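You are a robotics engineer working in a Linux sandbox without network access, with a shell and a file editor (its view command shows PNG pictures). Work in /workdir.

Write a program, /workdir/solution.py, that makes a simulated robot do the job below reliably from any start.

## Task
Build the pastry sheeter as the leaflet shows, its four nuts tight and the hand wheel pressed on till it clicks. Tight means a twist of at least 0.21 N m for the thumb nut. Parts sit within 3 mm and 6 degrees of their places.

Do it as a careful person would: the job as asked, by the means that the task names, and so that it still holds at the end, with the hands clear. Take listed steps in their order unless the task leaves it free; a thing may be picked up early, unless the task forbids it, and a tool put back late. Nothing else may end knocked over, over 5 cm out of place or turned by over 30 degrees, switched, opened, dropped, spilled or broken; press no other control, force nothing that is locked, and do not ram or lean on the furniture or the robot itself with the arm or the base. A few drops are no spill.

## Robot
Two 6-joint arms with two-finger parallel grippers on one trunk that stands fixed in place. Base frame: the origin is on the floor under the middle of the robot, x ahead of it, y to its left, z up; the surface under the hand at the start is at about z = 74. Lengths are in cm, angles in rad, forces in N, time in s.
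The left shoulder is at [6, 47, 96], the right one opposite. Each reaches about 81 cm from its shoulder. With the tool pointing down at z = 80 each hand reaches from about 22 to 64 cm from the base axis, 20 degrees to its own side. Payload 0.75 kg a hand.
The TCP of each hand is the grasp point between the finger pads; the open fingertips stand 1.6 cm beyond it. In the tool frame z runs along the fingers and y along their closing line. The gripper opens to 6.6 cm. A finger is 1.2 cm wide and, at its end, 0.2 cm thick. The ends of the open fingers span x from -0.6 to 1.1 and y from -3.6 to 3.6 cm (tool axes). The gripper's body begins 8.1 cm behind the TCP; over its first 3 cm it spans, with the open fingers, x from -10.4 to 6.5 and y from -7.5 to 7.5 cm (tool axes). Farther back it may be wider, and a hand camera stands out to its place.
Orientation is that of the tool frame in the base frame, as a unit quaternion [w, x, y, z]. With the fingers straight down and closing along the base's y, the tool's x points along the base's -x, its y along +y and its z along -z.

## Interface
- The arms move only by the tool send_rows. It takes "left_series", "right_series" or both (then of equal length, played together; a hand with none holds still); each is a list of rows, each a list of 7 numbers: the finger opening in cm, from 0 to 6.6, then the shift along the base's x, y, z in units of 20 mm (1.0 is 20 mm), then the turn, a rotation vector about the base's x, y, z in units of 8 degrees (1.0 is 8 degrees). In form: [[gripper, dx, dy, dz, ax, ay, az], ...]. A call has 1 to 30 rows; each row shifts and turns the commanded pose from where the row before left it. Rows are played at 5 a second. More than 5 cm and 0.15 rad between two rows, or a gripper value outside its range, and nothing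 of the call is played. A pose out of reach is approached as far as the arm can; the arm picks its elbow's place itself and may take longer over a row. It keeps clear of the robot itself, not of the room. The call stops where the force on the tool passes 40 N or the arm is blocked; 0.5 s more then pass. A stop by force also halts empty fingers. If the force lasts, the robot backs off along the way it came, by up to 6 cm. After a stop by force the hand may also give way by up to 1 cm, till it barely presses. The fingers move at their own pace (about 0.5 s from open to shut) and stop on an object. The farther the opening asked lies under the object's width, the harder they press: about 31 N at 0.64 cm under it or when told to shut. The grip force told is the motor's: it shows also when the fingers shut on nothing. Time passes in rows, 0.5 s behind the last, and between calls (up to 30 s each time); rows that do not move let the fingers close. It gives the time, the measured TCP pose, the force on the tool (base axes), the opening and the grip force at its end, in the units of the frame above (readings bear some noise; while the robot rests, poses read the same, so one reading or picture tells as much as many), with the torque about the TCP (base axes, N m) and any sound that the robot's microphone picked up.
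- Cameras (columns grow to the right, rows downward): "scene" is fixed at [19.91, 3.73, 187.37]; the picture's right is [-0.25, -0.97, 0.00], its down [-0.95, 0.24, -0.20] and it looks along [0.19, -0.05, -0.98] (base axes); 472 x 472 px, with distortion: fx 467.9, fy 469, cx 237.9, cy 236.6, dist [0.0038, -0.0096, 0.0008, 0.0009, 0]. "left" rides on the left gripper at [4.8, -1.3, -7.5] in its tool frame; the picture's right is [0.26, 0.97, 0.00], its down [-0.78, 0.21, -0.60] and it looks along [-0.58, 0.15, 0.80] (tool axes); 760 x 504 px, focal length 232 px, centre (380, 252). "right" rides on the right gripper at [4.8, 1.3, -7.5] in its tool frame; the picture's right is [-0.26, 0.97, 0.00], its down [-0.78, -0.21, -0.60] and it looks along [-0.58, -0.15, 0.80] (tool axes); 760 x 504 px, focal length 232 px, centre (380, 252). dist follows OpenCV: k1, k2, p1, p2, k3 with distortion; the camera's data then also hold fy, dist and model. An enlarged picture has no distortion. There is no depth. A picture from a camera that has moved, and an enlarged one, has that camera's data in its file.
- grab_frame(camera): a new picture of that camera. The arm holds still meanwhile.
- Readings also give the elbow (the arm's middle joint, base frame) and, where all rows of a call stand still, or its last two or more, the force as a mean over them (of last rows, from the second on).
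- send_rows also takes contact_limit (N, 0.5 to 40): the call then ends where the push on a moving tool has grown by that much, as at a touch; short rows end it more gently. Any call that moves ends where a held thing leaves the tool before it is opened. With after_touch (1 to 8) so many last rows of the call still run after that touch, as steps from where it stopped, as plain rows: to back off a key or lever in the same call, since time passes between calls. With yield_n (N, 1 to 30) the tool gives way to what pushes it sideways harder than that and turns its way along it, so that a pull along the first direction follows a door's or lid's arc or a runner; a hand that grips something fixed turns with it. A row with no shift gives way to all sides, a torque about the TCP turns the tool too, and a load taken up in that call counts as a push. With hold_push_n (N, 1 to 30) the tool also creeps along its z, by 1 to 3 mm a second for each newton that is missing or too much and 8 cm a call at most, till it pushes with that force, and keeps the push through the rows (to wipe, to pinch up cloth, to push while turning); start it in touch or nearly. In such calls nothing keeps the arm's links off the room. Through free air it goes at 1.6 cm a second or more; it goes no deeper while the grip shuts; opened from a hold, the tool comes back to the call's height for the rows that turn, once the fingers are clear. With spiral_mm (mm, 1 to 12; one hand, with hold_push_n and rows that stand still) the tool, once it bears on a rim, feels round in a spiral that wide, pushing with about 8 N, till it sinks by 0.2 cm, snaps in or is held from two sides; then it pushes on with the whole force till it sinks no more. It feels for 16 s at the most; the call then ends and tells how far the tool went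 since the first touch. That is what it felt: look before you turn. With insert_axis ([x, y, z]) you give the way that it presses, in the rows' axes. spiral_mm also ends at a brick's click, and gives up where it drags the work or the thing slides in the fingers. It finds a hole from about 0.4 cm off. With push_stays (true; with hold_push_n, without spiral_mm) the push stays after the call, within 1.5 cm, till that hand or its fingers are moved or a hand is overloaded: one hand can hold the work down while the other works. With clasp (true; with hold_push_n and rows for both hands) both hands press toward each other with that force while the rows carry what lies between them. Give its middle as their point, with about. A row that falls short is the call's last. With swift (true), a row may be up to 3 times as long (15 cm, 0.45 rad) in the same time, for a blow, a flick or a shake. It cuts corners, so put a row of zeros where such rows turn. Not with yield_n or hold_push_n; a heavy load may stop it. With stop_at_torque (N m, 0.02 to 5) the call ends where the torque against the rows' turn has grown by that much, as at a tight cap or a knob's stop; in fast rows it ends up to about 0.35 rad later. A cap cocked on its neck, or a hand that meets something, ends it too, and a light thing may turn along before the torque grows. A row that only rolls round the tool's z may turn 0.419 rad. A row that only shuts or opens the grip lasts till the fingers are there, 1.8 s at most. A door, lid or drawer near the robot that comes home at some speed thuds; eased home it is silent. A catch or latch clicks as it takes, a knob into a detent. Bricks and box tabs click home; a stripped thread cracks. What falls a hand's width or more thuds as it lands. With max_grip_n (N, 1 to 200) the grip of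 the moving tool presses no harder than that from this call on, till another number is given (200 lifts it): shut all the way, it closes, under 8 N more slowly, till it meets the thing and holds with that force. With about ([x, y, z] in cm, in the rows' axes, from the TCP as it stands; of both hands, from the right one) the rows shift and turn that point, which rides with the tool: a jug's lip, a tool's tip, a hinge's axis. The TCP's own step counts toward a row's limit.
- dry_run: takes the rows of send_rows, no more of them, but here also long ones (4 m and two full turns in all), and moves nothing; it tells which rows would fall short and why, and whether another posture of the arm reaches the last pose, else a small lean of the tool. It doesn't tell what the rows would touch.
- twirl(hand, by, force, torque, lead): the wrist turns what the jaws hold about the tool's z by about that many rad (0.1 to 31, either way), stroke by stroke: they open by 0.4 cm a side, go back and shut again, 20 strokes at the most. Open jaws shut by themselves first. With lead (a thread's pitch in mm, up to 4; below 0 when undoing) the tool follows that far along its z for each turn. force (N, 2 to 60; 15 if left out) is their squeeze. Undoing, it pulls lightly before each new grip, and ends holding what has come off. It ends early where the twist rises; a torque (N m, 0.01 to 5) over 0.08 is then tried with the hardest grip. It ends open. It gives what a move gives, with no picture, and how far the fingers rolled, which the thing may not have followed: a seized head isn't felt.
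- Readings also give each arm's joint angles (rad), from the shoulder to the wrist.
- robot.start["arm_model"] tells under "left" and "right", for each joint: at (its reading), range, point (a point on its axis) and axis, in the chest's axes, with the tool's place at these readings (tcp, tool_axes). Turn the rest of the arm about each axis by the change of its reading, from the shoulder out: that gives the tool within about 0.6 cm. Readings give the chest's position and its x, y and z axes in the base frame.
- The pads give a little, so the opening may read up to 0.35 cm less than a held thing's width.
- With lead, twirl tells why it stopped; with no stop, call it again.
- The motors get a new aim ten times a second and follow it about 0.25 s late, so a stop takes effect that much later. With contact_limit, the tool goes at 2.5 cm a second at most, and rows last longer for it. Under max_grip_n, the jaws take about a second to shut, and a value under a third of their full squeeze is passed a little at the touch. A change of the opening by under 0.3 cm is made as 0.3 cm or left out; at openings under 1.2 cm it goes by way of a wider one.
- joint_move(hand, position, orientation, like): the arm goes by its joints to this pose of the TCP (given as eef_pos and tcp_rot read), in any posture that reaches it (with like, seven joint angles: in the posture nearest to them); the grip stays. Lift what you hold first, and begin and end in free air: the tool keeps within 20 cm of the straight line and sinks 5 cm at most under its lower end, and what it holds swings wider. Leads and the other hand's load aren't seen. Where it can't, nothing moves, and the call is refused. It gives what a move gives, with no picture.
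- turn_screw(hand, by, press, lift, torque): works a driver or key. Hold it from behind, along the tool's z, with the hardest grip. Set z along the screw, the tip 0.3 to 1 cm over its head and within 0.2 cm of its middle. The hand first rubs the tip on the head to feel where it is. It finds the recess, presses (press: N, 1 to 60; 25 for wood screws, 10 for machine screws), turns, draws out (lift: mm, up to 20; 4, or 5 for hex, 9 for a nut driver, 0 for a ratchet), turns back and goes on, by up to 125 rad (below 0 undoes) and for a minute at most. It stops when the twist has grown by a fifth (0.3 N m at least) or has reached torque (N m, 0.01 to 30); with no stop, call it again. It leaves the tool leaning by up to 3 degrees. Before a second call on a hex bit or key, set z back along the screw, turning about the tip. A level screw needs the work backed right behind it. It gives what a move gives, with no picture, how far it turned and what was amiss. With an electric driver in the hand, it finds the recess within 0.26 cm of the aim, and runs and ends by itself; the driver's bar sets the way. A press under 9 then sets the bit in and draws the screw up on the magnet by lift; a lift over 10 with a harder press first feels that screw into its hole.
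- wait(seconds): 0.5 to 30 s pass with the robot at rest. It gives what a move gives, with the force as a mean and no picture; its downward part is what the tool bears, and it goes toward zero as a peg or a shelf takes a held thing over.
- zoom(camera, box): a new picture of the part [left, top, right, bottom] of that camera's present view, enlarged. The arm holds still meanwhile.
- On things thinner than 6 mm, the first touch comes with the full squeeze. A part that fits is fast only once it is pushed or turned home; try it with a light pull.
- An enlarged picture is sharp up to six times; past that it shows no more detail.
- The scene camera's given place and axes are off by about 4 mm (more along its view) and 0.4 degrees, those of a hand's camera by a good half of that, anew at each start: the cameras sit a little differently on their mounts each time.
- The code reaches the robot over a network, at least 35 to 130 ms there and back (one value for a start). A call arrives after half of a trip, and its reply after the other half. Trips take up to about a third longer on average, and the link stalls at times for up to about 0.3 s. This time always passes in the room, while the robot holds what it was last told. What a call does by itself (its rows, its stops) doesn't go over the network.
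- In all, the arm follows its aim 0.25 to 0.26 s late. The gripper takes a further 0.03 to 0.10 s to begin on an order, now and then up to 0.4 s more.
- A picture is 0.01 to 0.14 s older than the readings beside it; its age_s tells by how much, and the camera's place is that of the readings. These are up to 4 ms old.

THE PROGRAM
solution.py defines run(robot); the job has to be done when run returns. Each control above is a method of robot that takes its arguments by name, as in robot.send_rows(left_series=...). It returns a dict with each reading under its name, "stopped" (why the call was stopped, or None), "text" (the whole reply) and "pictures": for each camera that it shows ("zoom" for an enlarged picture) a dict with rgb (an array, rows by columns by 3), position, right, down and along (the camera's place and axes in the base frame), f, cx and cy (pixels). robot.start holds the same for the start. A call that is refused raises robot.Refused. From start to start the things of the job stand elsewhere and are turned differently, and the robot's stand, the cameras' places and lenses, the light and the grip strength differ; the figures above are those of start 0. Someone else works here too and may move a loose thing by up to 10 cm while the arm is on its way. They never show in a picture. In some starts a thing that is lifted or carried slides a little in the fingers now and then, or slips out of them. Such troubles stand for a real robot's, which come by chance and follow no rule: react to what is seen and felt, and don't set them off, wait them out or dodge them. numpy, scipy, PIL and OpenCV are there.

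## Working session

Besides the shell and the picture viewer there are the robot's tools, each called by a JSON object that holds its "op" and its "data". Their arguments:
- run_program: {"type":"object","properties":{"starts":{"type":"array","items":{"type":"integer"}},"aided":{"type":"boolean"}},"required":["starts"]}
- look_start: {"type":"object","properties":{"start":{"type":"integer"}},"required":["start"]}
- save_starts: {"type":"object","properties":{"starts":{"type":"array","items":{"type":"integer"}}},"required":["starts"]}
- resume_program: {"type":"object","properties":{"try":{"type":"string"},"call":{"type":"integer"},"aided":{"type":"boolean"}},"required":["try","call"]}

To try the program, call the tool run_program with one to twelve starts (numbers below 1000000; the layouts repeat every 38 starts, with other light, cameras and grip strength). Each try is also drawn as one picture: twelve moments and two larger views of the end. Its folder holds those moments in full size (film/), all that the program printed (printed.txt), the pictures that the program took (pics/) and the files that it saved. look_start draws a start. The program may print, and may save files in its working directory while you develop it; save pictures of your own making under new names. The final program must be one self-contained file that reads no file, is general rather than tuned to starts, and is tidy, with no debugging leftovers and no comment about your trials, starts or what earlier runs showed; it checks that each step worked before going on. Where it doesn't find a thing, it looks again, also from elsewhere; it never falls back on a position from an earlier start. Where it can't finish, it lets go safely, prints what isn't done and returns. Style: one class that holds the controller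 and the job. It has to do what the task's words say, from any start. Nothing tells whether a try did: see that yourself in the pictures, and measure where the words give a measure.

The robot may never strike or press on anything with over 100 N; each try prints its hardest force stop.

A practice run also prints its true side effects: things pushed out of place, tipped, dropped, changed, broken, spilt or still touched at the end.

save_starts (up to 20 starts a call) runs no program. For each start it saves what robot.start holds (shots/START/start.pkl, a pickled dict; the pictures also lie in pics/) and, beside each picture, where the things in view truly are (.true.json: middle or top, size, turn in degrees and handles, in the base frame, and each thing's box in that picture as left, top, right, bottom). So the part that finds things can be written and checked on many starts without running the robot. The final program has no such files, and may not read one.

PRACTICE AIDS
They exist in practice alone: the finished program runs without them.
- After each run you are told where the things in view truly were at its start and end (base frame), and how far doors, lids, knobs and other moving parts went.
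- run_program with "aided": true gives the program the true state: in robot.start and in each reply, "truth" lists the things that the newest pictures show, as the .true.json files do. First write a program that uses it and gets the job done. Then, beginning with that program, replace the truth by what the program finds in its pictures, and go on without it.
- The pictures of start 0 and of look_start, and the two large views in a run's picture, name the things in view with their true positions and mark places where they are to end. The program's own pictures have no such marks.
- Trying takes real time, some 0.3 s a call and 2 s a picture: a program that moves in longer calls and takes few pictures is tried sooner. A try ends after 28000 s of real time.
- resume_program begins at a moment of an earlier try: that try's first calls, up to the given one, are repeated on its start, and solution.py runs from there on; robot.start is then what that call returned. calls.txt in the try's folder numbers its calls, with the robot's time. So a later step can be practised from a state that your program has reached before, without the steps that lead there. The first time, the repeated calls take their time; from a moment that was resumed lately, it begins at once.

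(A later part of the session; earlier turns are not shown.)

{"op": "run_program", "data": {"starts": [0]}}

```text
start 0: the program ran to its end; ended at 49 s after 63 calls; force stops 0; side effects: none; picture: runs/004_start0/film.png
truly, at the start (base frame, cm): sheeter base middle [46.4, 2.0, 81.1], turned -90.0 degrees; black bearing block middle [24.1, 6.8, 76.1], turned 170.0 degrees; black bearing block middle [27.5, -18.5, 76.1], turned 99.0 degrees; red bearing block middle [27.5, -9.6, 76.2], turned 170.0 degrees; red bearing block middle [62.8, -41.9, 76.2], turned -84.0 degrees; white bearing block middle [33.0, -26.7, 75.2], turned -5.0 degrees; white bearing block middle [26.5, -36.3, 75.2], turned -101.0 degrees; long-axle roller middle [27.0, 25.3, 77.0], turned -170.0 degrees; short-axle roller middle [34.2, 28.1, 77.0], turned -170.0 degrees; steel dough bed middle [46.6, 26.9, 75.4], turned -75.0 degrees; yellow dough guide middle [59.3, -9.4, 74.9], turned 37.0 degrees; steel dough bed middle [55.3, 29.3, 75.4], turned -75.0 degrees; yellow dough guide middle [50.7, -19.7, 74.9], turned -93.0 degrees; bridge plate middle [41.5, -34.4, 75.5], turned -91.0 degrees; thumb nut middle [32.5, 3.3, 74.7], turned -97.0 degrees; thumb nut middle [41.5, -12.7, 74.7], turned -153.0 degrees
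truly, at the end (base frame, cm): sheeter base middle [46.4, 2.0, 81.1], turned -90.0 degrees; black bearing block middle [24.1, 6.8, 76.1], turned 170.0 degrees; black bearing block middle [27.5, -18.5, 76.1], turned 99.0 degrees; red bearing block middle [27.5, -9.6, 76.2], turned 170.0 degrees; red bearing block middle [62.8, -41.9, 76.2], turned -84.0 degrees; white bearing block middle [33.0, -26.7, 75.2], turned -5.0 degrees; white bearing block middle [26.5, -36.3, 75.2], turned -101.0 degrees; long-axle roller middle [27.0, 25.3, 77.0], turned -170.0 degrees; short-axle roller middle [34.2, 28.1, 77.0], turned -170.0 degrees; steel dough bed middle [46.6, 26.9, 75.4], turned -75.0 degrees; yellow dough guide middle [59.3, -9.4, 74.9], turned 37.0 degrees; steel dough bed middle [55.3, 29.3, 75.4], turned -75.0 degrees; yellow dough guide middle [50.7, -19.7, 74.9], turned -93.0 degrees; bridge plate middle [41.5, -34.4, 75.5], turned -91.0 degrees; thumb nut middle [32.5, 3.3, 74.7], turned -97.0 degrees; thumb nut middle [41.5, -12.7, 74.7], turned -153.0 degrees
 -0.23] F [8.6, 11.1, 2.0] [0.855, 0.351, 0.0, 1.585, -0.003, 1.22, 0.857]
36.5 None cmd [ 35. -15.  92.] err [-0.34 -0.09 -0.99] [-1.26  0.8  -0.11] F [10.9, 14.4, -0.5] [0.841, 0.34, 0.0, 1.618, -0.003, 1.21, 0.843]
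37.3 None cmd [ 35. -15.  93.] err [-0.47 -0.41 -1.48] [-1.6   1.15 -0.23] F [-1.5, 0.5, -7.9] [0.838, 0.328, 0.0, 1.618, -0.003, 1.229, 0.841]
38.0 None cmd [ 35. -15.  94.] err [-0.4  -0.3  -1.42] [-1.6   1.15 -0.23] F [-1.8, -1.6, -9.3] [0.838, 0.321, 0.0, 1.593, -0.003, 1.262, 0.841]
38.8 None cmd [ 35. -15.  93.] err [-0.18 -0.09 -0.58] [-0.8   0.34 -0.23] F [9.1, 11.5, 1.7] [0.838, 0.321, 0.0, 1.597, -0.003, 1.241, 0.841]
39.5 None cmd [ 35. -15.  92.] err [-0.18 -0.06 -0.07] [-0.34 -0.   -0.23] F [5.3, 7.3, 4.3] [0.838, 0.321, 0.0, 1.614, -0.003, 1.211, 0.841]
40.3 None cmd [ 35. -15.  92.] err [-0.12 -0.17 -0.69] [-1.08  0.57 -0.1 ] F [10.5, 11.2, 0.7] [0.826, 0.321, 0.0, 1.637, 0.021, 1.18, 0.82]
41.0 None cmd [ 35. -15.  92.] err [-0.14 -0.09 -0.99] [-1.14  0.69 -0.09] F [12.1, 13.2, 0.5] [0.815, 0.311, 0.0, 1.662, 0.049, 1.141, 0.796]
41.8 None cmd [ 35. -15.  92.] err [-0.21 -0.45 -0.9 ] [-0.74  0.46 -0.22] F [-3.9, -5.0, -7.0] [0.82, 0.311, 0.0, 1.66, 0.024, 1.161, 0.813]
42.5 None cmd [ 35. -15.  92.] err [-0.26 -0.46 -0.37] [-0.11 -0.   -0.23] F [-8.1, -10.0, -4.2] [0.833, 0.311, 0.0, 1.641, 0.0, 1.192, 0.834]
43.3 None cmd [ 35. -15.  92.] err [-0.29 -0.28  0.07] [-0.   -0.28 -0.23] F [-11.6, -12.0, -2.6] [0.826, 0.321, 0.0, 1.611, 0.024, 1.232, 0.819]
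44.0 None cmd [ 35. -15.  92.] err [-0.29 -0.23  0.11] [ 0.22 -0.45 -0.24] F [-11.0, -11.4, -2.3] [0.813, 0.332, 0.0, 1.59, 0.051, 1.258, 0.799]
44.8 None cmd [ 35. -15.  92.] err [ 0.01 -0.15  0.05] [ 0.11  0.18 -0.23] F [6.5, 6.0, 4.6] [0.819, 0.332, 0.0, 1.592, 0.031, 1.243, 0.81]
45.5 None cmd [ 35. -15.  92.] err [-0.06 -0.18 -0.62] [-0.46  0.57 -0.23] F [10.2, 10.8, 1.4] [0.831, 0.332, 0.0, 1.616, 0.003, 1.206, 0.833]
46.3 None cmd [ 35. -15.  92.] err [-0.05 -0.19 -0.63] [-0.47  0.56 -0.62] F [9.8, 9.9, 0.5] [0.833, 0.332, 0.0, 1.616, 0.002, 1.206, 0.806]
47.0 None cmd [ 35. -15.  92.] err [-0.04 -0.2  -0.63] [-0.59  0.44 -0.45] F [9.2, 9.8, 0.0] [0.833, 0.332, 0.0, 1.616, 0.0, 1.206, 0.77]
47.8 None cmd [ 35. -15.  92.] err [-0.04 -0.2  -0.63] [-0.69  0.33  0.06] F [9.2, 8.6, -0.5] [0.833, 0.332, 0.0, 1.616, -0.002, 1.206, 0.796]
48.5 None cmd [ 35. -15.  92.] err [-0.03 -0.21 -0.63] [-0.8   0.34 -0.11] F [9.9, 9.4, -1.0] [0.834, 0.332, 0.0, 1.618, -0.005, 1.206, 0.836]
```

```bash
cd /workdir; d=$(ls -d runs/*|tail -1); echo $d; head -42 $d/printed.txt
```

```text
runs/004_start0
2.0 None cmd [ 35. -15.  92.] err [-0.12 -0.32  0.63] [ 0.23 -0.57 -0.11] F [3.2, 1.9, 5.9] [0.834, 0.298, 0.0, 1.625, -0.003, 1.208, 0.836]
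2.7 None cmd [ 35. -15.  92.] err [-0.15 -0.26  0.52] [ 0.23 -0.57 -0.11] F [3.4, 2.7, 6.5] [0.834, 0.3, 0.0, 1.627, -0.003, 1.204, 0.838]
3.5 None cmd [ 35. -15.  92.] err [-0.15 -0.26  0.52] [ 0.23 -0.57 -0.11] F [2.5, 1.9, 6.9] [0.834, 0.3, 0.0, 1.627, -0.003, 1.204, 0.838]
4.2 None cmd [ 35.1 -15.   92. ] err [-0.25 -0.25  0.38] [ 0.23 -0.46 -0.11] F [-1.7, -3.9, 2.7] [0.834, 0.304, 0.0, 1.627, -0.003, 1.204, 0.838]
5.0 None cmd [ 35.2 -15.   92. ] err [-0.35 -0.27  0.14] [ 0.   -0.34 -0.11] F [-8.3, -10.8, -2.1] [0.834, 0.307, 0.0, 1.627, -0.003, 1.204, 0.838]
5.8 None cmd [ 35.3 -15.   92. ] err [-0.45 -0.27  0.12] [ 0.   -0.34 -0.11] F [-11.5, -11.2, -2.6] [0.834, 0.309, 0.0, 1.627, -0.003, 1.204, 0.838]
6.6 None cmd [ 35.4 -15.   92. ] err [-0.46 -0.18  0.08] [ 0.   -0.34 -0.11] F [-11.4, -11.5, -3.0] [0.834, 0.312, 0.0, 1.621, -0.003, 1.204, 0.838]
7.3 None cmd [ 35.5 -15.   92. ] err [-0.48 -0.19  0.13] [ 0.   -0.34 -0.23] F [-12.1, -13.1, -3.4] [0.833, 0.314, 0.0, 1.616, -0.003, 1.208, 0.836]
8.1 None cmd [ 35.6 -15.   92. ] err [-0.48 -0.2   0.06] [ 0.   -0.34 -0.23] F [-11.3, -11.7, -2.0] [0.831, 0.318, 0.0, 1.614, -0.003, 1.208, 0.836]
8.8 None cmd [ 35.5 -15.   92. ] err [-0.38 -0.2   0.06] [-0.11 -0.34 -0.23] F [-11.1, -10.8, -2.4] [0.831, 0.318, 0.0, 1.614, -0.003, 1.208, 0.836]
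9.6 None cmd [ 35.4 -15.   92. ] err [-0.27 -0.2   0.06] [-0.11 -0.34 -0.23] F [-5.2, -6.2, -0.3] [0.831, 0.318, 0.0, 1.614, -0.003, 1.208, 0.836]
10.3 None cmd [ 35.3 -15.   92. ] err [-0.17 -0.2   0.06] [-0.11 -0.34 -0.23] F [-2.1, -3.4, -0.1] [0.831, 0.318, 0.0, 1.614, -0.003, 1.208, 0.836]
11.1 None cmd [ 35.2 -15.   92. ] err [-0.07 -0.2   0.06] [-0.11 -0.34 -0.23] F [0.0, -0.7, 0.8] [0.831, 0.318, 0.0, 1.616, -0.003, 1.208, 0.836]
11.8 None cmd [ 35.1 -15.   92. ] err [-0.01 -0.2   0.04] [-0.11 -0.23 -0.23] F [5.8, 4.7, 3.1] [0.833, 0.318, 0.0, 1.616, -0.003, 1.208, 0.836]
12.6 None cmd [ 35. -15.  92.] err [-0.03 -0.21 -0.04] [-0.23 -0.11 -0.11] F [7.4, 6.2, 4.6] [0.834, 0.318, 0.0, 1.618, -0.003, 1.208, 0.836]
13.3 None cmd [ 35.  -14.9  92. ] err [-0.09 -0.25 -0.04] [-0.23 -0.11 -0.11] F [3.2, 2.3, 2.7] [0.836, 0.318, 0.0, 1.62, -0.003, 1.208, 0.838]
14.1 None cmd [ 35.  -14.8  92. ] err [-0.18 -0.27 -0.05] [-0.23 -0.11 -0.11] F [0.6, -1.1, 1.0] [0.838, 0.318, 0.0, 1.62, -0.003, 1.208, 0.841]
14.8 None cmd [ 35.  -14.7  92. ] err [-0.2  -0.35 -0.05] [-0.23 -0.11 -0.11] F [-7.7, -10.3, -2.7] [0.84, 0.318, 0.0, 1.62, -0.003, 1.208, 0.841]
15.6 None cmd [ 35.  -14.6  92. ] err [-0.2  -0.36  0.02] [-0.11 -0.23 -0.11] F [-10.4, -13.0, -2.3] [0.84, 0.318, 0.0, 1.616, -0.003, 1.208, 0.843]
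16.3 None cmd [ 35.  -14.5  92. ] err [-0.19 -0.36  0.07] [ 0.   -0.34 -0.11] F [-10.6, -12.1, -2.6] [0.841, 0.318, 0.0, 1.613, -0.003, 1.208, 0.843]
17.1 None cmd [ 35.  -14.4  92. ] err [-0.16 -0.36  0.1 ] [ 0.   -0.34 -0.11] F [-10.0, -13.3, -3.4] [0.843, 0.321, 0.0, 1.609, -0.003, 1.21, 0.845]
17.8 None cmd [ 35.  -14.5  92. ] err [-0.16 -0.26  0.1 ] [ 0.   -0.34 -0.11] F [-5.8, -7.0, -0.5] [0.843, 0.321, 0.0, 1.609, -0.003, 1.21, 0.845]
18.6 None cmd [ 35.  -14.6  92. ] err [-0.16 -0.16  0.1 ] [ 0.   -0.34 -0.11] F [-1.2, -2.3, 1.2] [0.843, 0.321, 0.0, 1.609, -0.003, 1.21, 0.845]
19.3 None cmd [ 35.  -14.7  92. ] err [-0.16 -0.06  0.1 ] [ 0.   -0.34 -0.11] F [2.0, 1.3, 3.9] [0.843, 0.321, 0.0, 1.609, -0.003, 1.21, 0.845]
20.1 None cmd [ 35.  -14.8  92. ] err [-0.19  0.01  0.06] [-0.11 -0.23 -0.11] F [3.8, 5.6, 4.7] [0.843, 0.321, 0.0, 1.609, -0.003, 1.21, 0.845]
20.8 None cmd [ 35.  -14.9  92. ] err [-0.31 -0.   -0.09] [-0.34 -0.   -0.11] F [5.6, 8.0, 4.0] [0.843, 0.321, 0.0, 1.614, -0.003, 1.21, 0.845]
21.6 None cmd [ 35. -15.  92.] err [-0.35 -0.06 -0.28] [-0.46  0.11 -0.11] F [5.9, 8.6, 3.0] [0.841, 0.321, 0.0, 1.621, -0.003, 1.208, 0.845]
22.3 None cmd [ 35.  -15.   92.1] err [-0.35 -0.06 -0.38] [-0.46  0.11 -0.11] F [2.6, 4.6, 0.5] [0.841, 0.321, 0.0, 1.621, -0.003, 1.208, 0.845]
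23.1 None cmd [ 35.  -15.   92.2] err [-0.34 -0.07 -0.48] [-0.46  0.11 -0.11] F [5.6, 7.5, -0.1] [0.841, 0.321, 0.0, 1.621, -0.003, 1.208, 0.845]
23.8 None cmd [ 35.  -15.   92.3] err [-0.41 -0.12 -0.57] [-0.57  0.23 -0.11] F [-1.6, 0.1, -4.6] [0.841, 0.321, 0.0, 1.621, -0.003, 1.211, 0.843]
24.6 None cmd [ 35.  -15.   92.4] err [-0.4  -0.14 -0.67] [-0.69  0.34 -0.23] F [-2.1, -0.1, -4.0] [0.84, 0.321, 0.0, 1.621, -0.003, 1.211, 0.843]
25.3 None cmd [ 35.  -15.   92.5] err [-0.39 -0.2  -0.76] [-0.8   0.34 -0.23] F [-3.6, -1.9, -6.2] [0.84, 0.321, 0.0, 1.621, -0.003, 1.215, 0.843]
26.1 None cmd [ 35.  -15.   92.6] err [-0.4  -0.25 -0.81] [-0.92  0.46 -0.23] F [-6.9, -5.3, -5.6] [0.84, 0.321, 0.0, 1.62, -0.003, 1.218, 0.843]
26.8 None cmd [ 35.  -15.   92.5] err [-0.4  -0.25 -0.71] [-0.92  0.46 -0.23] F [-4.5, -6.1, -5.5] [0.84, 0.321, 0.0, 1.62, -0.003, 1.22, 0.843]
27.6 None cmd [ 35.  -15.   92.4] err [-0.4  -0.25 -0.61] [-0.92  0.46 -0.23] F [-3.5, -3.6, -3.7] [0.84, 0.321, 0.0, 1.62, -0.003, 1.22, 0.843]
28.3 None cmd [ 35.  -15.   92.3] err [-0.39 -0.24 -0.51] [-0.92  0.46 -0.23] F [1.7, 2.7, -0.6] [0.84, 0.321, 0.0, 1.62, -0.003, 1.218, 0.841]
29.1 None cmd [ 35.  -15.   92.2] err [-0.35 -0.2  -0.41] [-0.8   0.34 -0.23] F [1.0, 2.8, 0.3] [0.84, 0.321, 0.0, 1.62, -0.003, 1.216, 0.843]
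29.8 None cmd [ 35.  -15.   92.1] err [-0.31 -0.18 -0.31] [-0.69  0.34 -0.23] F [0.8, 2.0, 0.5] [0.84, 0.321, 0.0, 1.62, -0.003, 1.213, 0.843]
30.6 None cmd [ 35. -15.  92.] err [-0.26 -0.09 -0.21] [-0.46  0.11 -0.23] F [5.6, 7.7, 3.2] [0.84, 0.321, 0.0, 1.62, -0.003, 1.21, 0.841]
31.3 None cmd [ 36. -15.  92.] err [-0.51 -0.21  0.03] [ 0.   -0.34 -0.23] F [-12.0, -12.2, -3.2] [0.824, 0.325, 0.0, 1.604, -0.003, 1.21, 0.827]
32.0 None cmd [ 37. -15.  92.] err [-0.52 -0.21  0.09] [ 0.   -0.34 -0.11] F [-12.6, -12.4, -2.5] [0.808, 0.344, 0.0, 1.571, -0.003, 1.223, 0.81]
32.8 None cmd [ 36. -15.  92.] err [-0.07 -0.24 -0.35] [-0.46  0.23  0.  ] F [8.7, 8.7, 2.5] [0.817, 0.346, 0.0, 1.587, -0.003, 1.218, 0.819]
```

```bash
mkdir -p /workdir/dev; cd /workdir; cat > dev/kin.py <<'E'
import numpy as np
from scipy.spatial.transform import Rotation as Rot
np.set_printoptions(precision=2,suppress=True,linewidth=200)
def q2R(q): return Rot.from_quat([q[1],q[2],q[3],q[0]]).as_matrix()
def Rx(a): c,s=np.cos(a),np.sin(a); return np.array([[1,0,0],[0,c,-s],[0,s,c]])
def Ry(a): c,s=np.cos(a),np.sin(a); return np.array([[c,0,s],[0,1,0],[-s,0,c]])
def Rz(a): c,s=np.cos(a),np.sin(a); return np.array([[c,-s,0],[s,c,0],[0,0,1]])
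def down(yaw): return Rz(np.radians(yaw))@np.diag([-1.,1,-1])
def logR(R): return Rot.from_matrix(R).as_rotvec()
def expR(w): return Rot.from_rotvec(w).as_matrix()
SH={'left':np.array([6,47,96.]),'right':np.array([6,-47,96.])}
SG={'left':np.array([-1,1,1,-1,1,-1.]),'right':np.ones(6)}
def joints(h,r): return np.delete(np.array(r[h+'_joint angles']),2)*SG[h]
def fk(h,q):
    w=SH[h]+Rz(q[0])@(Ry(q[1])@[5.955,0,30]+Ry(q[1]+q[2])@[0,0,30])
    R=Rz(q[0])@Ry(q[1]+q[2])@Rz(q[3])@Ry(q[4])@Rz(q[5])
    return w+R[:,2]*19.98,R
def ik(h,p,R):
    w=np.array(p)-R[:,2]*19.98-SH[h]
    q1=np.arctan2(w[1],w[0]); r=np.hypot(w[0],w[1]); d=np.hypot(r,w[2])
    a=np.hypot(30,5.955); b=30.; off=np.arctan2(5.955,30)
    c=(d*d-a*a-b*b)/(2*a*b)
    if c>1: return None
    e=np.arccos(c)
    q2=np.arctan2(r,w[2])-np.arctan2(b*np.sin(e),a+b*np.cos(e))-off; q3=e+off
    M=(Rz(q1)@Ry(q2+q3)).T@R
    return np.array([q1,q2,q3,np.arctan2(M[1,2],M[0,2]),np.arccos(np.clip(M[2,2],-1,1)),np.arctan2(M[2,1],-M[2,0])])
E
python3 - <<'E'
import sys; sys.path.insert(0,'dev')
from kin import *
import pickle
np.set_printoptions(precision=3)
for i in range(6):
    s=pickle.load(open(f'shots/{i}/start.pkl','rb'))
    for h in SH:
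        m=s['arm_model'][h]; q=np.delete(m['at'],2)*SG[h]
        p,R=fk(h,q)
        print(p-np.array(m['tcp'])-[0,0,96],p-s[h+'_eef_pos'],ik(h,s[h+'_eef_pos'],q2R(s[h+'_tcp_rot']))-q)
        c=s['pictures'][h]; R=q2R(s[h+'_tcp_rot']); print('   ',R.T@(c['position']-s[h+'_eef_pos']),R.T@c['right'],R.T@c['down'],R.T@c['along'],c['f'],c['cx'],c['cy'],c.get('dist'))
E
cat > solution.py <<'E'
import sys; sys.path.insert(0,'/workdir/dev')
from kin import *
import cv2, pickle, time, os
def run(robot):
    t0=time.time(); print('start',t0)
    st={'r':robot.start}
    def pose(h): return np.array(st['r'][h+'_eef_pos']),q2R(st['r'][h+'_tcp_rot'])
    cmd={h:pose(h) for h in('left','right')}
    def send(h,rows,**k):
        r=robot.send_rows(**{h+'_series':rows},**k); st['r']=r
        p,R=cmd[h]
        for w in rows:
            p=p+2*np.array(w[1:4]); R=Rot.from_rotvec(np.radians(8*np.array(w[4:7]))).as_matrix()@R
        cmd[h]=(p,R); pm,Rm=pose(h)
        return r
    def go(h,p,R):
        p0,R0=cmd[h]; d=np.array(p)-p0; w=Rot.from_matrix(R@R0.T).as_rotvec()
        n=int(max(np.linalg.norm(d)/4,np.linalg.norm(w)/0.14))+1
        return send(h,[[6.6,*(d/n/2),*(np.degrees(w)/n/8)]]*n)
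    go('left',[15,60,105],down(30))
    go('right',[15,-60,105],down(-30))
    c=robot.grab_frame(camera='scene')['pictures']['scene']
    def px(P):
        d=np.array(P)-c['position']; z=d@c['along']
        return c['cx']+c['f']*(d@c['right'])/z, c['cy']+c['f']*(d@c['down'])/z,z
    for x in (32,56):
        for y in (-52,-26,0,26):
            u,v,z=px([x,y,75]); s=c['f']*17/z
            try: robot.zoom(camera='scene',box=[int(u-s),int(v-s),int(u+s),int(v+s)])
            except robot.Refused as e: print(e)
    print('end',time.time())
E
```

```text
[-0.011 -0.002 -0.   ] [-0.031  0.018 -0.   ] [ 0.    -0.     0.    -0.    -0.002  0.   ]
    [ 4.841 -1.311 -7.363] [ 0.258  0.966 -0.002] [-0.776  0.206 -0.597] [-0.576  0.156  0.802] 231.7 380.0 252.0 None
[-0.01   0.006 -0.002] [ 0.    -0.004  0.018] [ 0.001 -0.     0.001 -0.001 -0.001  0.001]
    [ 4.806  1.169 -7.601] [-0.256  0.967 -0.001] [-0.776 -0.206 -0.596] [-0.577 -0.151  0.803] 231.7 380.0 252.0 None
[-0.007  0.005  0.002] [ 0.003 -0.015  0.012] [-0.001 -0.001  0.002  0.002 -0.002 -0.001]
    [ 4.816 -1.321 -7.384] [0.256 0.967 0.002] [-0.777  0.206 -0.595] [-0.576  0.151  0.804] 231.7 380.0 252.0 None
[-0.008 -0.004 -0.006] [-0.018 -0.024  0.004] [ 0.     0.    -0.    -0.    -0.001  0.002]
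    [ 4.806  1.125 -7.575] [-0.257  0.967  0.002] [-0.775 -0.205 -0.597] [-0.577 -0.155  0.802] 231.7 380.0 252.0 None
[-0.005 -0.002 -0.01 ] [ 0.025  0.008 -0.02 ] [-0.001 -0.002  0.003  0.002 -0.002 -0.001]
    [ 4.771 -1.297 -7.35 ] [ 0.257  0.967 -0.001] [-0.777  0.206 -0.595] [-0.575  0.153  0.803] 231.7 380.0 252.0 None
[-0.004  0.002 -0.002] [ 0.006 -0.008  0.008] [-0.     0.    -0.     0.001  0.     0.   ]
    [ 4.804  1.154 -7.569] [-0.257  0.967 -0.   ] [-0.775 -0.206 -0.598] [-0.578 -0.153  0.802] 231.7 380.0 252.0 None
[-0.005  0.004 -0.012] [-0.015  0.014 -0.012] [ 0.    -0.001  0.    -0.    -0.002  0.001]
    [ 4.846 -1.291 -7.372] [ 0.256  0.967 -0.002] [-0.776  0.204 -0.597] [-0.577  0.155  0.802] 231.7 380.0 252.0 None
[-0.002  0.001  0.   ] [ 0.008  0.001 -0.01 ] [ 0.001 -0.001  0.001 -0.002 -0.002  0.002]
    [ 4.776  1.159 -7.586] [-0.257  0.966 -0.001] [-0.777 -0.207 -0.595] [-0.576 -0.152  0.804] 231.7 380.0 252.0 None
[-0.007 -0.     0.001] [ 0.003  0.01  -0.009] [-0.001 -0.001  0.001  0.002 -0.001 -0.002]
    [ 4.794 -1.297 -7.35 ] [0.256 0.967 0.   ] [-0.775  0.206 -0.597] [-0.577  0.153  0.802] 231.7 380.0 252.0 None
[-0.007  0.004 -0.007] [ 0.023  0.004 -0.017] [ 0.    -0.001  0.001 -0.001 -0.001  0.002]
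    [ 4.766  1.15  -7.577] [-0.255  0.967 -0.001] [-0.775 -0.204 -0.598] [-0.578 -0.152  0.802] 231.7 380.0 252.0 None
[-0.007 -0.004 -0.007] [-0.017 -0.004  0.013] [-0.     0.    -0.     0.002 -0.    -0.002]
    [ 4.829 -1.292 -7.373] [ 0.255  0.967 -0.001] [-0.777  0.204 -0.595] [-0.576  0.152  0.804] 231.7 380.0 252.0 None
[-0.006 -0.002 -0.002] [-0.016 -0.002  0.018] [-0.001  0.001 -0.     0.001  0.    -0.001]
    [ 4.824  1.154 -7.574] [-0.257  0.966 -0.001] [-0.775 -0.207 -0.597] [-0.578 -0.152  0.802] 231.7 380.0 252.0 None
```

{"op": "run_program", "data": {"starts": [1,3,4,9,7,12]}}

```text
start 1: the program ran to its end; ended at 7 s after 11 calls; force stops 0; side effects: none; picture: runs/005_start1/film.png
truly, at the start (base frame, cm): sheeter base middle [47.0, -12.5, 81.1], turned -90.0 degrees; black bearing block middle [53.7, -27.6, 76.1], turned 102.0 degrees; black bearing block middle [33.2, -32.1, 76.1], turned -94.0 degrees; red bearing block middle [32.8, -27.1, 76.2], turned -75.0 degrees; red bearing block middle [33.5, -37.3, 76.2], turned -98.0 degrees; white bearing block middle [32.7, -43.7, 75.2], turned -80.0 degrees; white bearing block middle [36.9, -52.6, 75.2], turned -97.0 degrees; long-axle roller middle [31.0, 13.6, 77.0], turned -174.0 degrees; short-axle roller middle [38.4, 15.9, 77.0], turned -174.0 degrees; steel dough bed middle [47.3, 14.7, 75.4], turned -87.0 degrees; yellow dough guide middle [48.2, 2.3, 74.9], turned -53.0 degrees; steel dough bed middle [56.3, 15.1, 75.4], turned -87.0 degrees; yellow dough guide middle [62.8, -17.8, 74.9], turned -15.0 degrees; bridge plate middle [47.2, -43.8, 75.5], turned -90.0 degrees; thumb nut middle [62.6, -8.1, 74.7], turned 150.0 degrees; thumb nut middle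 [27.5, -6.5, 74.7], turned -89.0 degrees
truly, at the end (base frame, cm): sheeter base middle [47.0, -12.5, 81.1], turned -90.0 degrees; black bearing block middle [53.7, -27.6, 76.1], turned 102.0 degrees; black bearing block middle [33.2, -32.1, 76.1], turned -94.0 degrees; red bearing block middle [32.8, -27.1, 76.2], turned -75.0 degrees; red bearing block middle [33.5, -37.3, 76.2], turned -98.0 degrees; white bearing block middle [32.7, -43.7, 75.2], turned -80.0 degrees; white bearing block middle [36.9, -52.6, 75.2], turned -97.0 degrees; long-axle roller middle [31.0, 13.6, 77.0], turned -174.0 degrees; short-axle roller middle [38.4, 15.9, 77.0], turned -174.0 degrees; steel dough bed middle [47.3, 14.7, 75.4], turned -87.0 degrees; yellow dough guide middle [48.2, 2.3, 74.9], turned -53.0 degrees; steel dough bed middle [56.3, 15.1, 75.4], turned -87.0 degrees; yellow dough guide middle [62.8, -17.8, 74.9], turned -15.0 degrees; bridge plate middle [47.2, -43.8, 75.5], turned -90.0 degrees; thumb nut middle [62.6, -8.1, 74.7], turned 150.0 degrees; thumb nut middle [27.5, -6.5, 74.7], turned -89.0 degrees
start 1798924208.1688213
end 1798924218.3414414

start 3: the program ran to its end; ended at 7 s after 11 calls; force stops 0; side effects: none; picture: runs/005_start3/film.png
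truly, at the start (base frame, cm): sheeter base middle [42.0, 2.5, 81.1], turned -90.0 degrees; black bearing block middle [29.6, -15.3, 76.1], turned 43.0 degrees; black bearing block middle [62.7, -16.2, 76.1], turned 131.0 degrees; red bearing block middle [25.5, -23.8, 76.2], turned -90.0 degrees; red bearing block middle [27.9, -28.0, 76.2], turned -90.0 degrees; white bearing block middle [31.4, -37.4, 75.2], turned -95.0 degrees; white bearing block middle [26.8, -2.2, 75.2], turned 98.0 degrees; long-axle roller middle [27.0, 31.8, 77.0], turned 179.0 degrees; short-axle roller middle [34.7, 33.2, 77.0], turned 179.0 degrees; steel dough bed middle [45.5, 29.7, 75.4], turned -91.0 degrees; yellow dough guide middle [58.8, 3.3, 74.9], turned 175.0 degrees; steel dough bed middle [54.5, 29.6, 75.4], turned -91.0 degrees; yellow dough guide middle [62.4, -27.5, 74.9], turned -173.0 degrees; bridge plate middle [41.7, -28.7, 75.5], turned 92.0 degrees; thumb nut middle [33.6, 18.0, 74.7], turned -55.0 degrees; thumb nut middle [24.3, 8.3, 74.7], turned -50.0 degrees
truly, at the end (base frame, cm): sheeter base middle [42.0, 2.5, 81.1], turned -90.0 degrees; black bearing block middle [29.6, -15.3, 76.1], turned 43.0 degrees; black bearing block middle [62.7, -16.2, 76.1], turned 131.0 degrees; red bearing block middle [25.5, -23.8, 76.2], turned -90.0 degrees; red bearing block middle [27.9, -28.0, 76.2], turned -90.0 degrees; white bearing block middle [31.4, -37.4, 75.2], turned -95.0 degrees; white bearing block middle [26.8, -2.2, 75.2], turned 98.0 degrees; long-axle roller middle [27.0, 31.8, 77.0], turned 179.0 degrees; short-axle roller middle [34.7, 33.2, 77.0], turned 179.0 degrees; steel dough bed middle [45.5, 29.7, 75.4], turned -91.0 degrees; yellow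 dough guide middle [58.8, 3.3, 74.9], turned 175.0 degrees; steel dough bed middle [54.5, 29.6, 75.4], turned -91.0 degrees; yellow dough guide middle [62.4, -27.5, 74.9], turned -173.0 degrees; bridge plate middle [41.7, -28.7, 75.5], turned 92.0 degrees; thumb nut middle [33.6, 18.0, 74.7], turned -55.0 degrees; thumb nut middle [24.3, 8.3, 74.7], turned -50.0 degrees
start 1798924190.600517
573 is not a number from 0 to 472
507 is not a number from 0 to 472
end 1798924199.7145662

start 4: the program ran to its end; ended at 7 s after 11 calls; force stops 0; side effects: none; picture: runs/005_start4/film.png
truly, at the start (base frame, cm): sheeter base middle [49.6, -11.5, 81.1], turned -176.0 degrees; black bearing block middle [33.4, -25.6, 76.1], turned -69.0 degrees; black bearing block middle [30.6, -31.8, 76.1], turned -80.0 degrees; red bearing block middle [34.5, -38.1, 76.2], turned -123.0 degrees; red bearing block middle [31.3, -46.2, 76.2], turned 100.0 degrees; white bearing block middle [33.5, -52.4, 75.2], turned -77.0 degrees; white bearing block middle [55.7, -45.2, 75.2], turned -82.0 degrees; long-axle roller middle [32.5, 16.2, 77.0], turned -172.0 degrees; short-axle roller middle [39.8, 18.8, 77.0], turned -172.0 degrees; steel dough bed middle [51.9, 10.6, 75.4], turned -99.0 degrees; yellow dough guide middle [59.2, -25.8, 74.9], turned 37.0 degrees; steel dough bed middle [60.8, 9.2, 75.4], turned -99.0 degrees; yellow dough guide middle [63.4, -32.8, 74.9], turned 161.0 degrees; bridge plate middle [45.5, -40.0, 75.5], turned -90.0 degrees; thumb nut middle [32.3, -2.7, 74.7], turned -32.0 degrees; thumb nut middle [46.5, -25.2, 74.7], turned 177.0 degrees
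truly, at the end (base frame, cm): sheeter base middle [49.6, -11.5, 81.1], turned -176.0 degrees; black bearing block middle [33.4, -25.6, 76.1], turned -69.0 degrees; black bearing block middle [30.6, -31.8, 76.1], turned -80.0 degrees; red bearing block middle [34.5, -38.1, 76.2], turned -123.0 degrees; red bearing block middle [31.3, -46.2, 76.2], turned 100.0 degrees; white bearing block middle [33.5, -52.4, 75.2], turned -77.0 degrees; white bearing block middle [55.7, -45.2, 75.2], turned -82.0 degrees; long-axle roller middle [32.5, 16.2, 77.0], turned -172.0 degrees; short-axle roller middle [39.8, 18.8, 77.0], turned -172.0 degrees; steel dough bed middle [51.9, 10.6, 75.4], turned -99.0 degrees; yellow dough guide middle [59.2, -25.8, 74.9], turned 37.0 degrees; steel dough bed middle [60.8, 9.2, 75.4], turned -99.0 degrees; yellow dough guide middle [63.4, -32.8, 74.9], turned 161.0 degrees; bridge plate middle [45.5, -40.0, 75.5], turned -90.0 degrees; thumb nut middle [32.3, -2.7, 74.7], turned -32.0 degrees; thumb nut middle [46.5, -25.2, 74.7], turned 177.0 degrees
start 1798924208.537735
end 1798924218.270795

start 9: the program ran to its end; ended at 7 s after 11 calls; force stops 0; side effects: none; picture: runs/005_start9/film.png
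truly, at the start (base frame, cm): sheeter base middle [51.5, -15.0, 81.1], turned -3.0 degrees; black bearing block middle [31.7, -27.0, 76.1], turned -110.0 degrees; black bearing block middle [33.2, -36.9, 76.1], turned -113.0 degrees; red bearing block middle [65.3, -37.5, 76.2], turned -170.0 degrees; red bearing block middle [30.9, -14.4, 76.2], turned 78.0 degrees; white bearing block middle [33.4, -48.2, 75.2], turned -85.0 degrees; white bearing block middle [33.2, -53.5, 75.2], turned -80.0 degrees; long-axle roller middle [30.4, 16.2, 77.0], turned 180.0 degrees; short-axle roller middle [38.0, 17.7, 77.0], turned 180.0 degrees; steel dough bed middle [49.6, 11.1, 75.4], turned -53.0 degrees; yellow dough guide middle [61.0, -28.1, 74.9], turned -112.0 degrees; steel dough bed middle [56.8, 16.5, 75.4], turned -53.0 degrees; yellow dough guide middle [59.7, -38.5, 74.9], turned 174.0 degrees; bridge plate middle [44.1, -39.2, 75.5], turned -88.0 degrees; thumb nut middle [38.1, 1.1, 74.7], turned 142.0 degrees; thumb nut middle [36.7, -7.9, 74.7], turned 84.0 degrees
truly, at the end (base frame, cm): sheeter base middle [51.5, -15.0, 81.1], turned -3.0 degrees; black bearing block middle [31.7, -27.0, 76.1], turned -110.0 degrees; black bearing block middle [33.2, -36.9, 76.1], turned -113.0 degrees; red bearing block middle [65.3, -37.5, 76.2], turned -170.0 degrees; red bearing block middle [30.9, -14.4, 76.2], turned 78.0 degrees; white bearing block middle [33.4, -48.2, 75.2], turned -85.0 degrees; white bearing block middle [33.2, -53.5, 75.2], turned -80.0 degrees; long-axle roller middle [30.4, 16.2, 77.0], turned 180.0 degrees; short-axle roller middle [38.0, 17.7, 77.0], turned 180.0 degrees; steel dough bed middle [49.6, 11.1, 75.4], turned -53.0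 degrees; yellow dough guide middle [61.0, -28.1, 74.9], turned -112.0 degrees; steel dough bed middle [56.8, 16.5, 75.4], turned -53.0 degrees; yellow dough guide middle [59.7, -38.5, 74.9], turned 174.0 degrees; bridge plate middle [44.1, -39.2, 75.5], turned -88.0 degrees; thumb nut middle [38.1, 1.1, 74.7], turned 142.0 degrees; thumb nut middle [36.7, -7.9, 74.7], turned 84.0 degrees
start 1798924194.149501
500 is not a number from 0 to 472
end 1798924203.7854629

start 7: the program ran to its end; ended at 7 s after 11 calls; force stops 0; side effects: none; picture: runs/005_start7/film.png
truly, at the start (base frame, cm): sheeter base middle [49.1, 2.0, 81.1], turned 87.0 degrees; black bearing block middle [31.6, -18.4, 76.1], turned -96.0 degrees; black bearing block middle [35.2, -25.5, 76.1], turned -70.0 degrees; red bearing block middle [45.8, -13.2, 76.2], turned -101.0 degrees; red bearing block middle [34.9, -32.6, 76.2], turned -79.0 degrees; white bearing block middle [33.1, -37.5, 75.2], turned -91.0 degrees; white bearing block middle [38.7, -43.7, 75.2], turned -85.0 degrees; long-axle roller middle [32.6, 24.6, 77.0], turned -172.0 degrees; short-axle roller middle [39.9, 27.2, 77.0], turned -172.0 degrees; steel dough bed middle [52.0, 22.7, 75.4], turned -82.0 degrees; yellow dough guide middle [55.5, -14.9, 74.9], turned 160.0 degrees; steel dough bed middle [60.9, 24.0, 75.4], turned -82.0 degrees; yellow dough guide middle [54.2, -26.9, 74.9], turned -148.0 degrees; bridge plate middle [45.5, -30.0, 75.5], turned -90.0 degrees; thumb nut middle [29.5, 0.8, 74.7], turned 96.0 degrees; thumb nut middle [34.7, 5.4, 74.7], turned 52.0 degrees
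truly, at the end (base frame, cm): sheeter base middle [49.1, 2.0, 81.1], turned 87.0 degrees; black bearing block middle [31.6, -18.4, 76.1], turned -96.0 degrees; black bearing block middle [35.2, -25.5, 76.1], turned -70.0 degrees; red bearing block middle [45.8, -13.2, 76.2], turned -101.0 degrees; red bearing block middle [34.9, -32.6, 76.2], turned -79.0 degrees; white bearing block middle [33.1, -37.5, 75.2], turned -91.0 degrees; white bearing block middle [38.7, -43.7, 75.2], turned -85.0 degrees; long-axle roller middle [32.6, 24.6, 77.0], turned -172.0 degrees; short-axle roller middle [39.9, 27.2, 77.0], turned -172.0 degrees; steel dough bed middle [52.0, 22.7, 75.4], turned -82.0 degrees; yellow dough guide middle [55.5, -14.9, 74.9], turned 160.0 degrees; steel dough bed middle [60.9, 24.0, 75.4], turned -82.0 degrees; yellow dough guide middle [54.2, -26.9, 74.9], turned -148.0 degrees; bridge plate middle [45.5, -30.0, 75.5], turned -90.0 degrees; thumb nut middle [29.5, 0.8, 74.7], turned 96.0 degrees; thumb nut middle [34.7, 5.4, 74.7], turned 52.0 degrees
start 1798924194.0752294
476 is not a number from 0 to 472
511 is not a number from 0 to 472
end 1798924203.7626078

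start 12: the program ran to its end; ended at 7 s after 11 calls; force stops 0; side effects: none; picture: runs/005_start12/film.png
truly, at the start (base frame, cm): sheeter base middle [41.9, -16.4, 81.1], turned -87.0 degrees; black bearing block middle [33.7, -33.5, 76.1], turned -96.0 degrees; black bearing block middle [30.1, -38.4, 76.1], turned -77.0 degrees; red bearing block middle [26.4, -43.2, 76.2], turned -85.0 degrees; red bearing block middle [52.4, -41.4, 76.2], turned 127.0 degrees; white bearing block middle [30.9, -51.2, 75.2], turned -81.0 degrees; white bearing block middle [28.5, -56.6, 75.2], turned -74.0 degrees; long-axle roller middle [26.7, 11.8, 77.0], turned -178.0 degrees; short-axle roller middle [34.2, 13.6, 77.0], turned -178.0 degrees; steel dough bed middle [43.6, 11.5, 75.4], turned -99.0 degrees; yellow dough guide middle [51.0, -32.7, 74.9], turned -119.0 degrees; steel dough bed middle [52.5, 10.2, 75.4], turned -99.0 degrees; yellow dough guide middle [56.6, -27.7, 74.9], turned -165.0 degrees; bridge plate middle [41.8, -47.9, 75.5], turned -90.0 degrees; thumb nut middle [25.7, -12.0, 74.7], turned -107.0 degrees; thumb nut middle [55.9, -7.4, 74.7], turned -14.0 degrees
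truly, at the end (base frame, cm): sheeter base middle [41.9, -16.4, 81.1], turned -87.0 degrees; black bearing block middle [33.7, -33.5, 76.1], turned -96.0 degrees; black bearing block middle [30.1, -38.4, 76.1], turned -77.0 degrees; red bearing block middle [26.4, -43.2, 76.2], turned -85.0 degrees; red bearing block middle [52.4, -41.4, 76.2], turned 127.0 degrees; white bearing block middle [30.9, -51.2, 75.2], turned -81.0 degrees; white bearing block middle [28.5, -56.6, 75.2], turned -74.0 degrees; long-axle roller middle [26.7, 11.8, 77.0], turned -178.0 degrees; short-axle roller middle [34.2, 13.6, 77.0], turned -178.0 degrees; steel dough bed middle [43.6, 11.5, 75.4], turned -99.0 degrees; yellow dough guide middle [51.0, -32.7, 74.9], turned -119.0 degrees; steel dough bed middle [52.5, 10.2, 75.4], turned -99.0 degrees; yellow dough guide middle [56.6, -27.7, 74.9], turned -165.0 degrees; bridge plate middle [41.8, -47.9, 75.5], turned -90.0 degrees; thumb nut middle [25.7, -12.0, 74.7], turned -107.0 degrees; thumb nut middle [55.9, -7.4, 74.7], turned -14.0 degrees
start 1798924193.900389
end 1798924204.4454622
```

```bash
cd /workdir; cat > dev/mont.py <<'E'
import sys,cv2,numpy as np,glob
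def mont(files,cols,out='/workdir/pics/m.png',scale=1.0):
    ims=[cv2.imread(f) if isinstance(f,str) else f for f in files]
    ims=[cv2.resize(i,None,fx=scale,fy=scale,interpolation=cv2.INTER_AREA) if scale!=1 else i for i in ims]
    H=max(i.shape[0] for i in ims);W=max(i.shape[1] for i in ims)
    rows=(len(ims)+cols-1)//cols
    M=np.zeros((rows*H,cols*W,3),np.uint8)
    for k,i in enumerate(ims): M[k//cols*H:k//cols*H+i.shape[0],k%cols*W:k%cols*W+i.shape[1]]=i
    cv2.imwrite(out,M)
if __name__=='__main__':
    mont(sys.argv[3:],int(sys.argv[1]),scale=float(sys.argv[2]))
E
python3 dev/mont.py 3 1 runs/005_start{1,3,4,9,7,12}/pics/003_scene.png; cp pics/m.png pics/a.png; python3 dev/mont.py 3 1 runs/005_start4/pics/0{05,06,07,09,10,11}_zoom.png
```

```text
[ WARN:0@0.009] global loadsave.cpp:275 findDecoder imread_('runs/005_start1/pics/003_scene.png'): can't open/read file: check file path/integrity
[ WARN:0@0.009] global loadsave.cpp:275 findDecoder imread_('runs/005_start3/pics/003_scene.png'): can't open/read file: check file path/integrity
[ WARN:0@0.009] global loadsave.cpp:275 findDecoder imread_('runs/005_start4/pics/003_scene.png'): can't open/read file: check file path/integrity
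[ WARN:0@0.009] global loadsave.cpp:275 findDecoder imread_('runs/005_start9/pics/003_scene.png'): can't open/read file: check file path/integrity
[ WARN:0@0.009] global loadsave.cpp:275 findDecoder imread_('runs/005_start7/pics/003_scene.png'): can't open/read file: check file path/integrity
[ WARN:0@0.009] global loadsave.cpp:275 findDecoder imread_('runs/005_start12/pics/003_scene.png'): can't open/read file: check file path/integrity
Traceback (most recent call last):
  File "/workdir/dev/mont.py", line 11, in <module>
    mont(sys.argv[3:],int(sys.argv[1]),scale=float(sys.argv[2]))
    ~~~~^^^^^^^^^^^^^^^^^^^^^^^^^^^^^^^^^^^^^^^^^^^^^^^^^^^^^^^^
  File "/workdir/dev/mont.py", line 5, in mont
    H=max(i.shape[0] for i in ims);W=max(i.shape[1] for i in ims)
  File "/workdir/dev/mont.py", line 5, in <genexpr>
    H=max(i.shape[0] for i in ims);W=max(i.shape[1] for i in ims)
          ^^^^^^^
AttributeError: 'NoneType' object has no attribute 'shape'
cp: cannot stat 'pics/m.png': No such file or directory
```

View /workdir/pics/a.png

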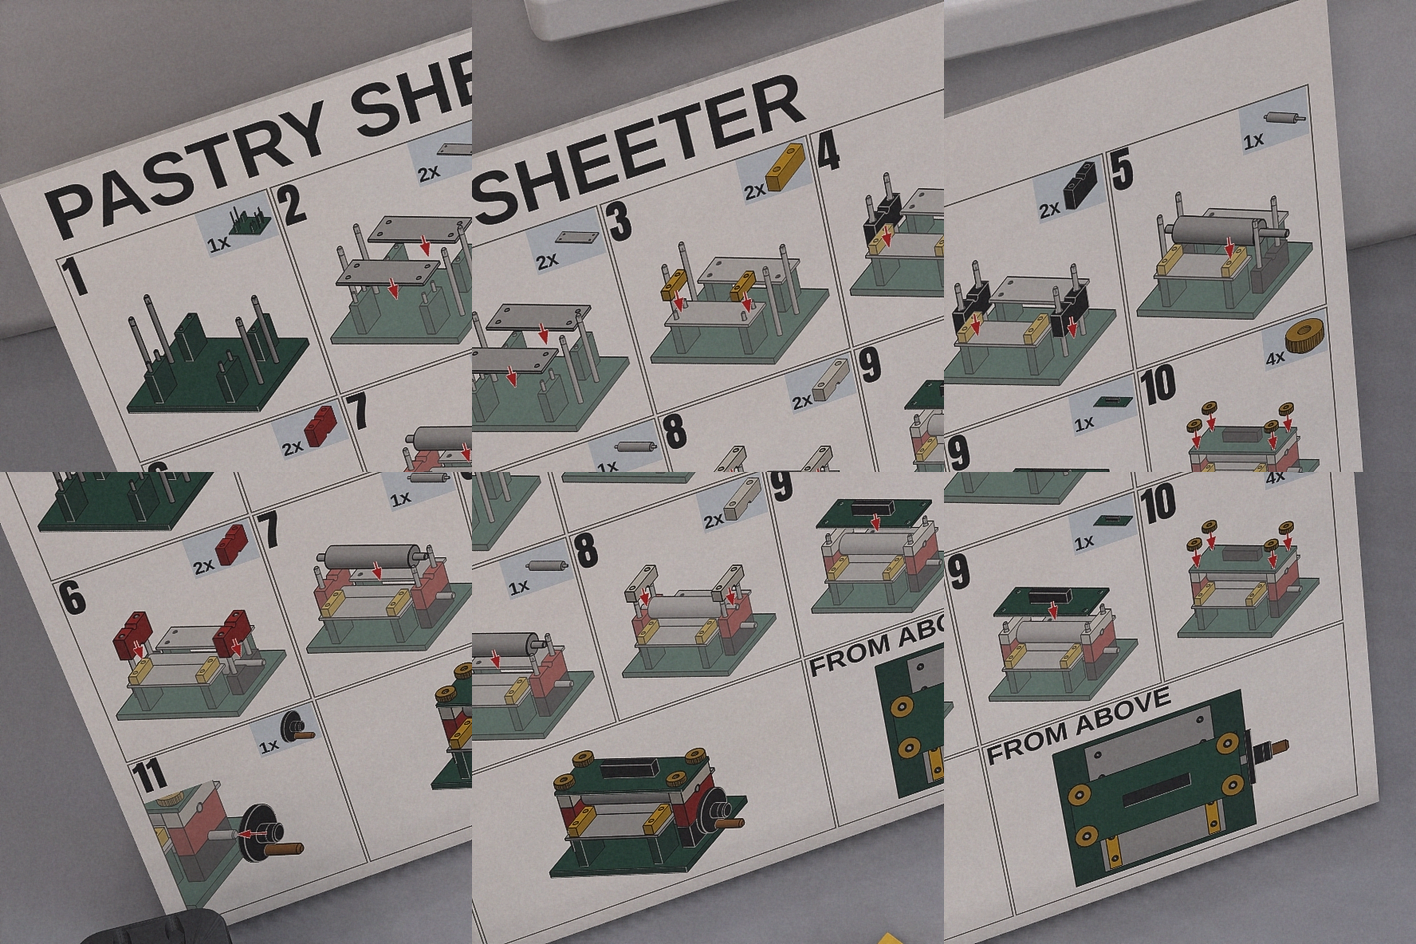

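View /workdir/pics/m.png

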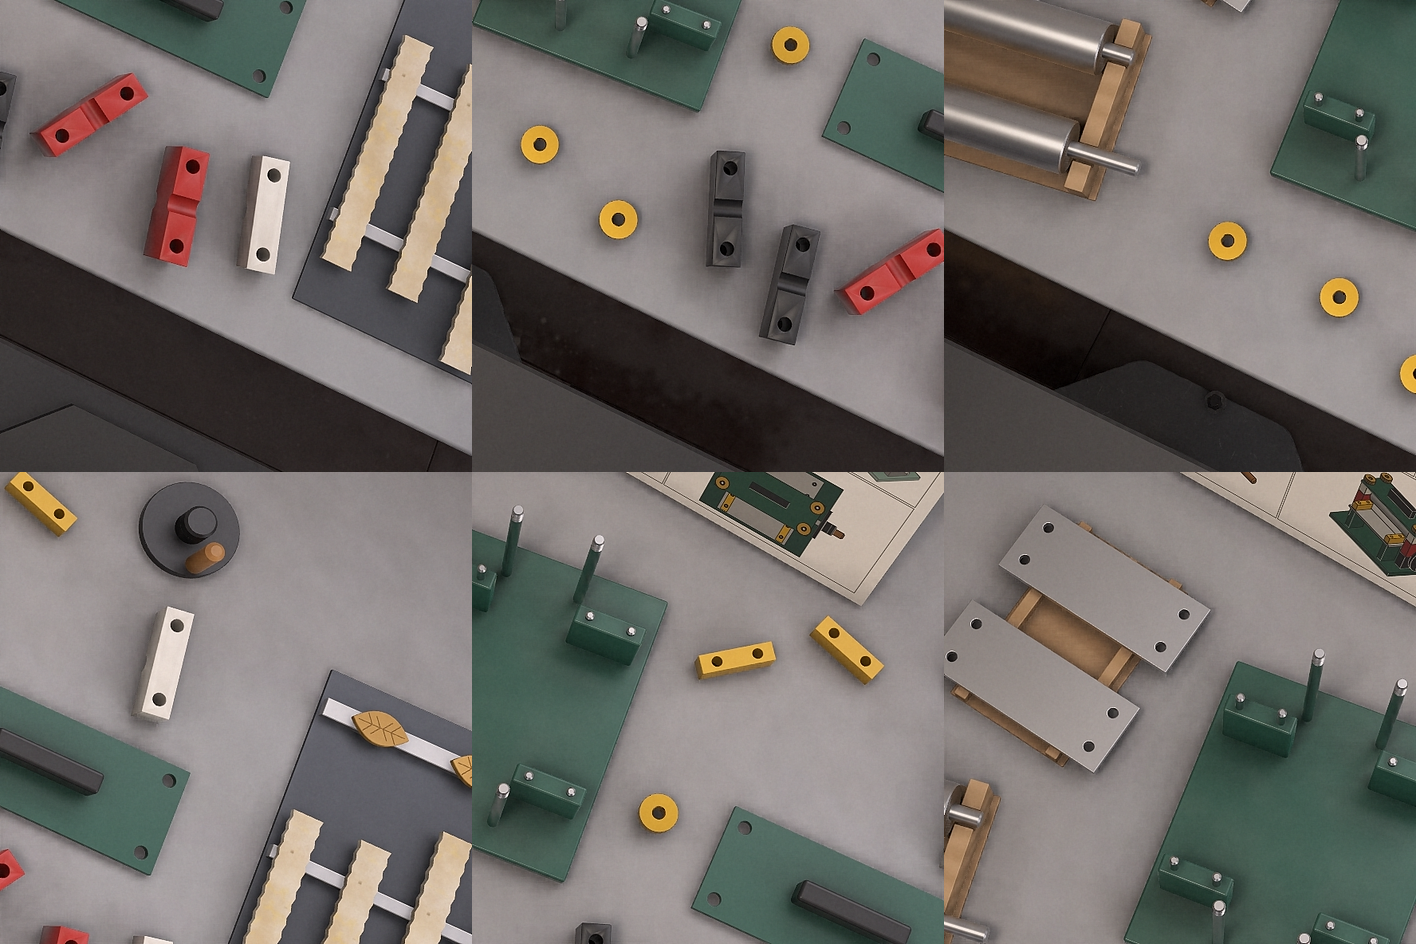

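```bash
cd /workdir; ls runs/005_start4/pics/*.png; python3 dev/mont.py 3 1 runs/005_start{1,3,4,9,7,12}/pics/004_scene.png
```

```text
runs/005_start4/pics/000_left.png
runs/005_start4/pics/000_right.png
runs/005_start4/pics/000_scene.png
runs/005_start4/pics/004_scene.png
runs/005_start4/pics/005_zoom.png
runs/005_start4/pics/006_zoom.png
runs/005_start4/pics/007_zoom.png
runs/005_start4/pics/008_zoom.png
runs/005_start4/pics/009_zoom.png
runs/005_start4/pics/010_zoom.png
runs/005_start4/pics/011_zoom.png
runs/005_start4/pics/012_zoom.png
```

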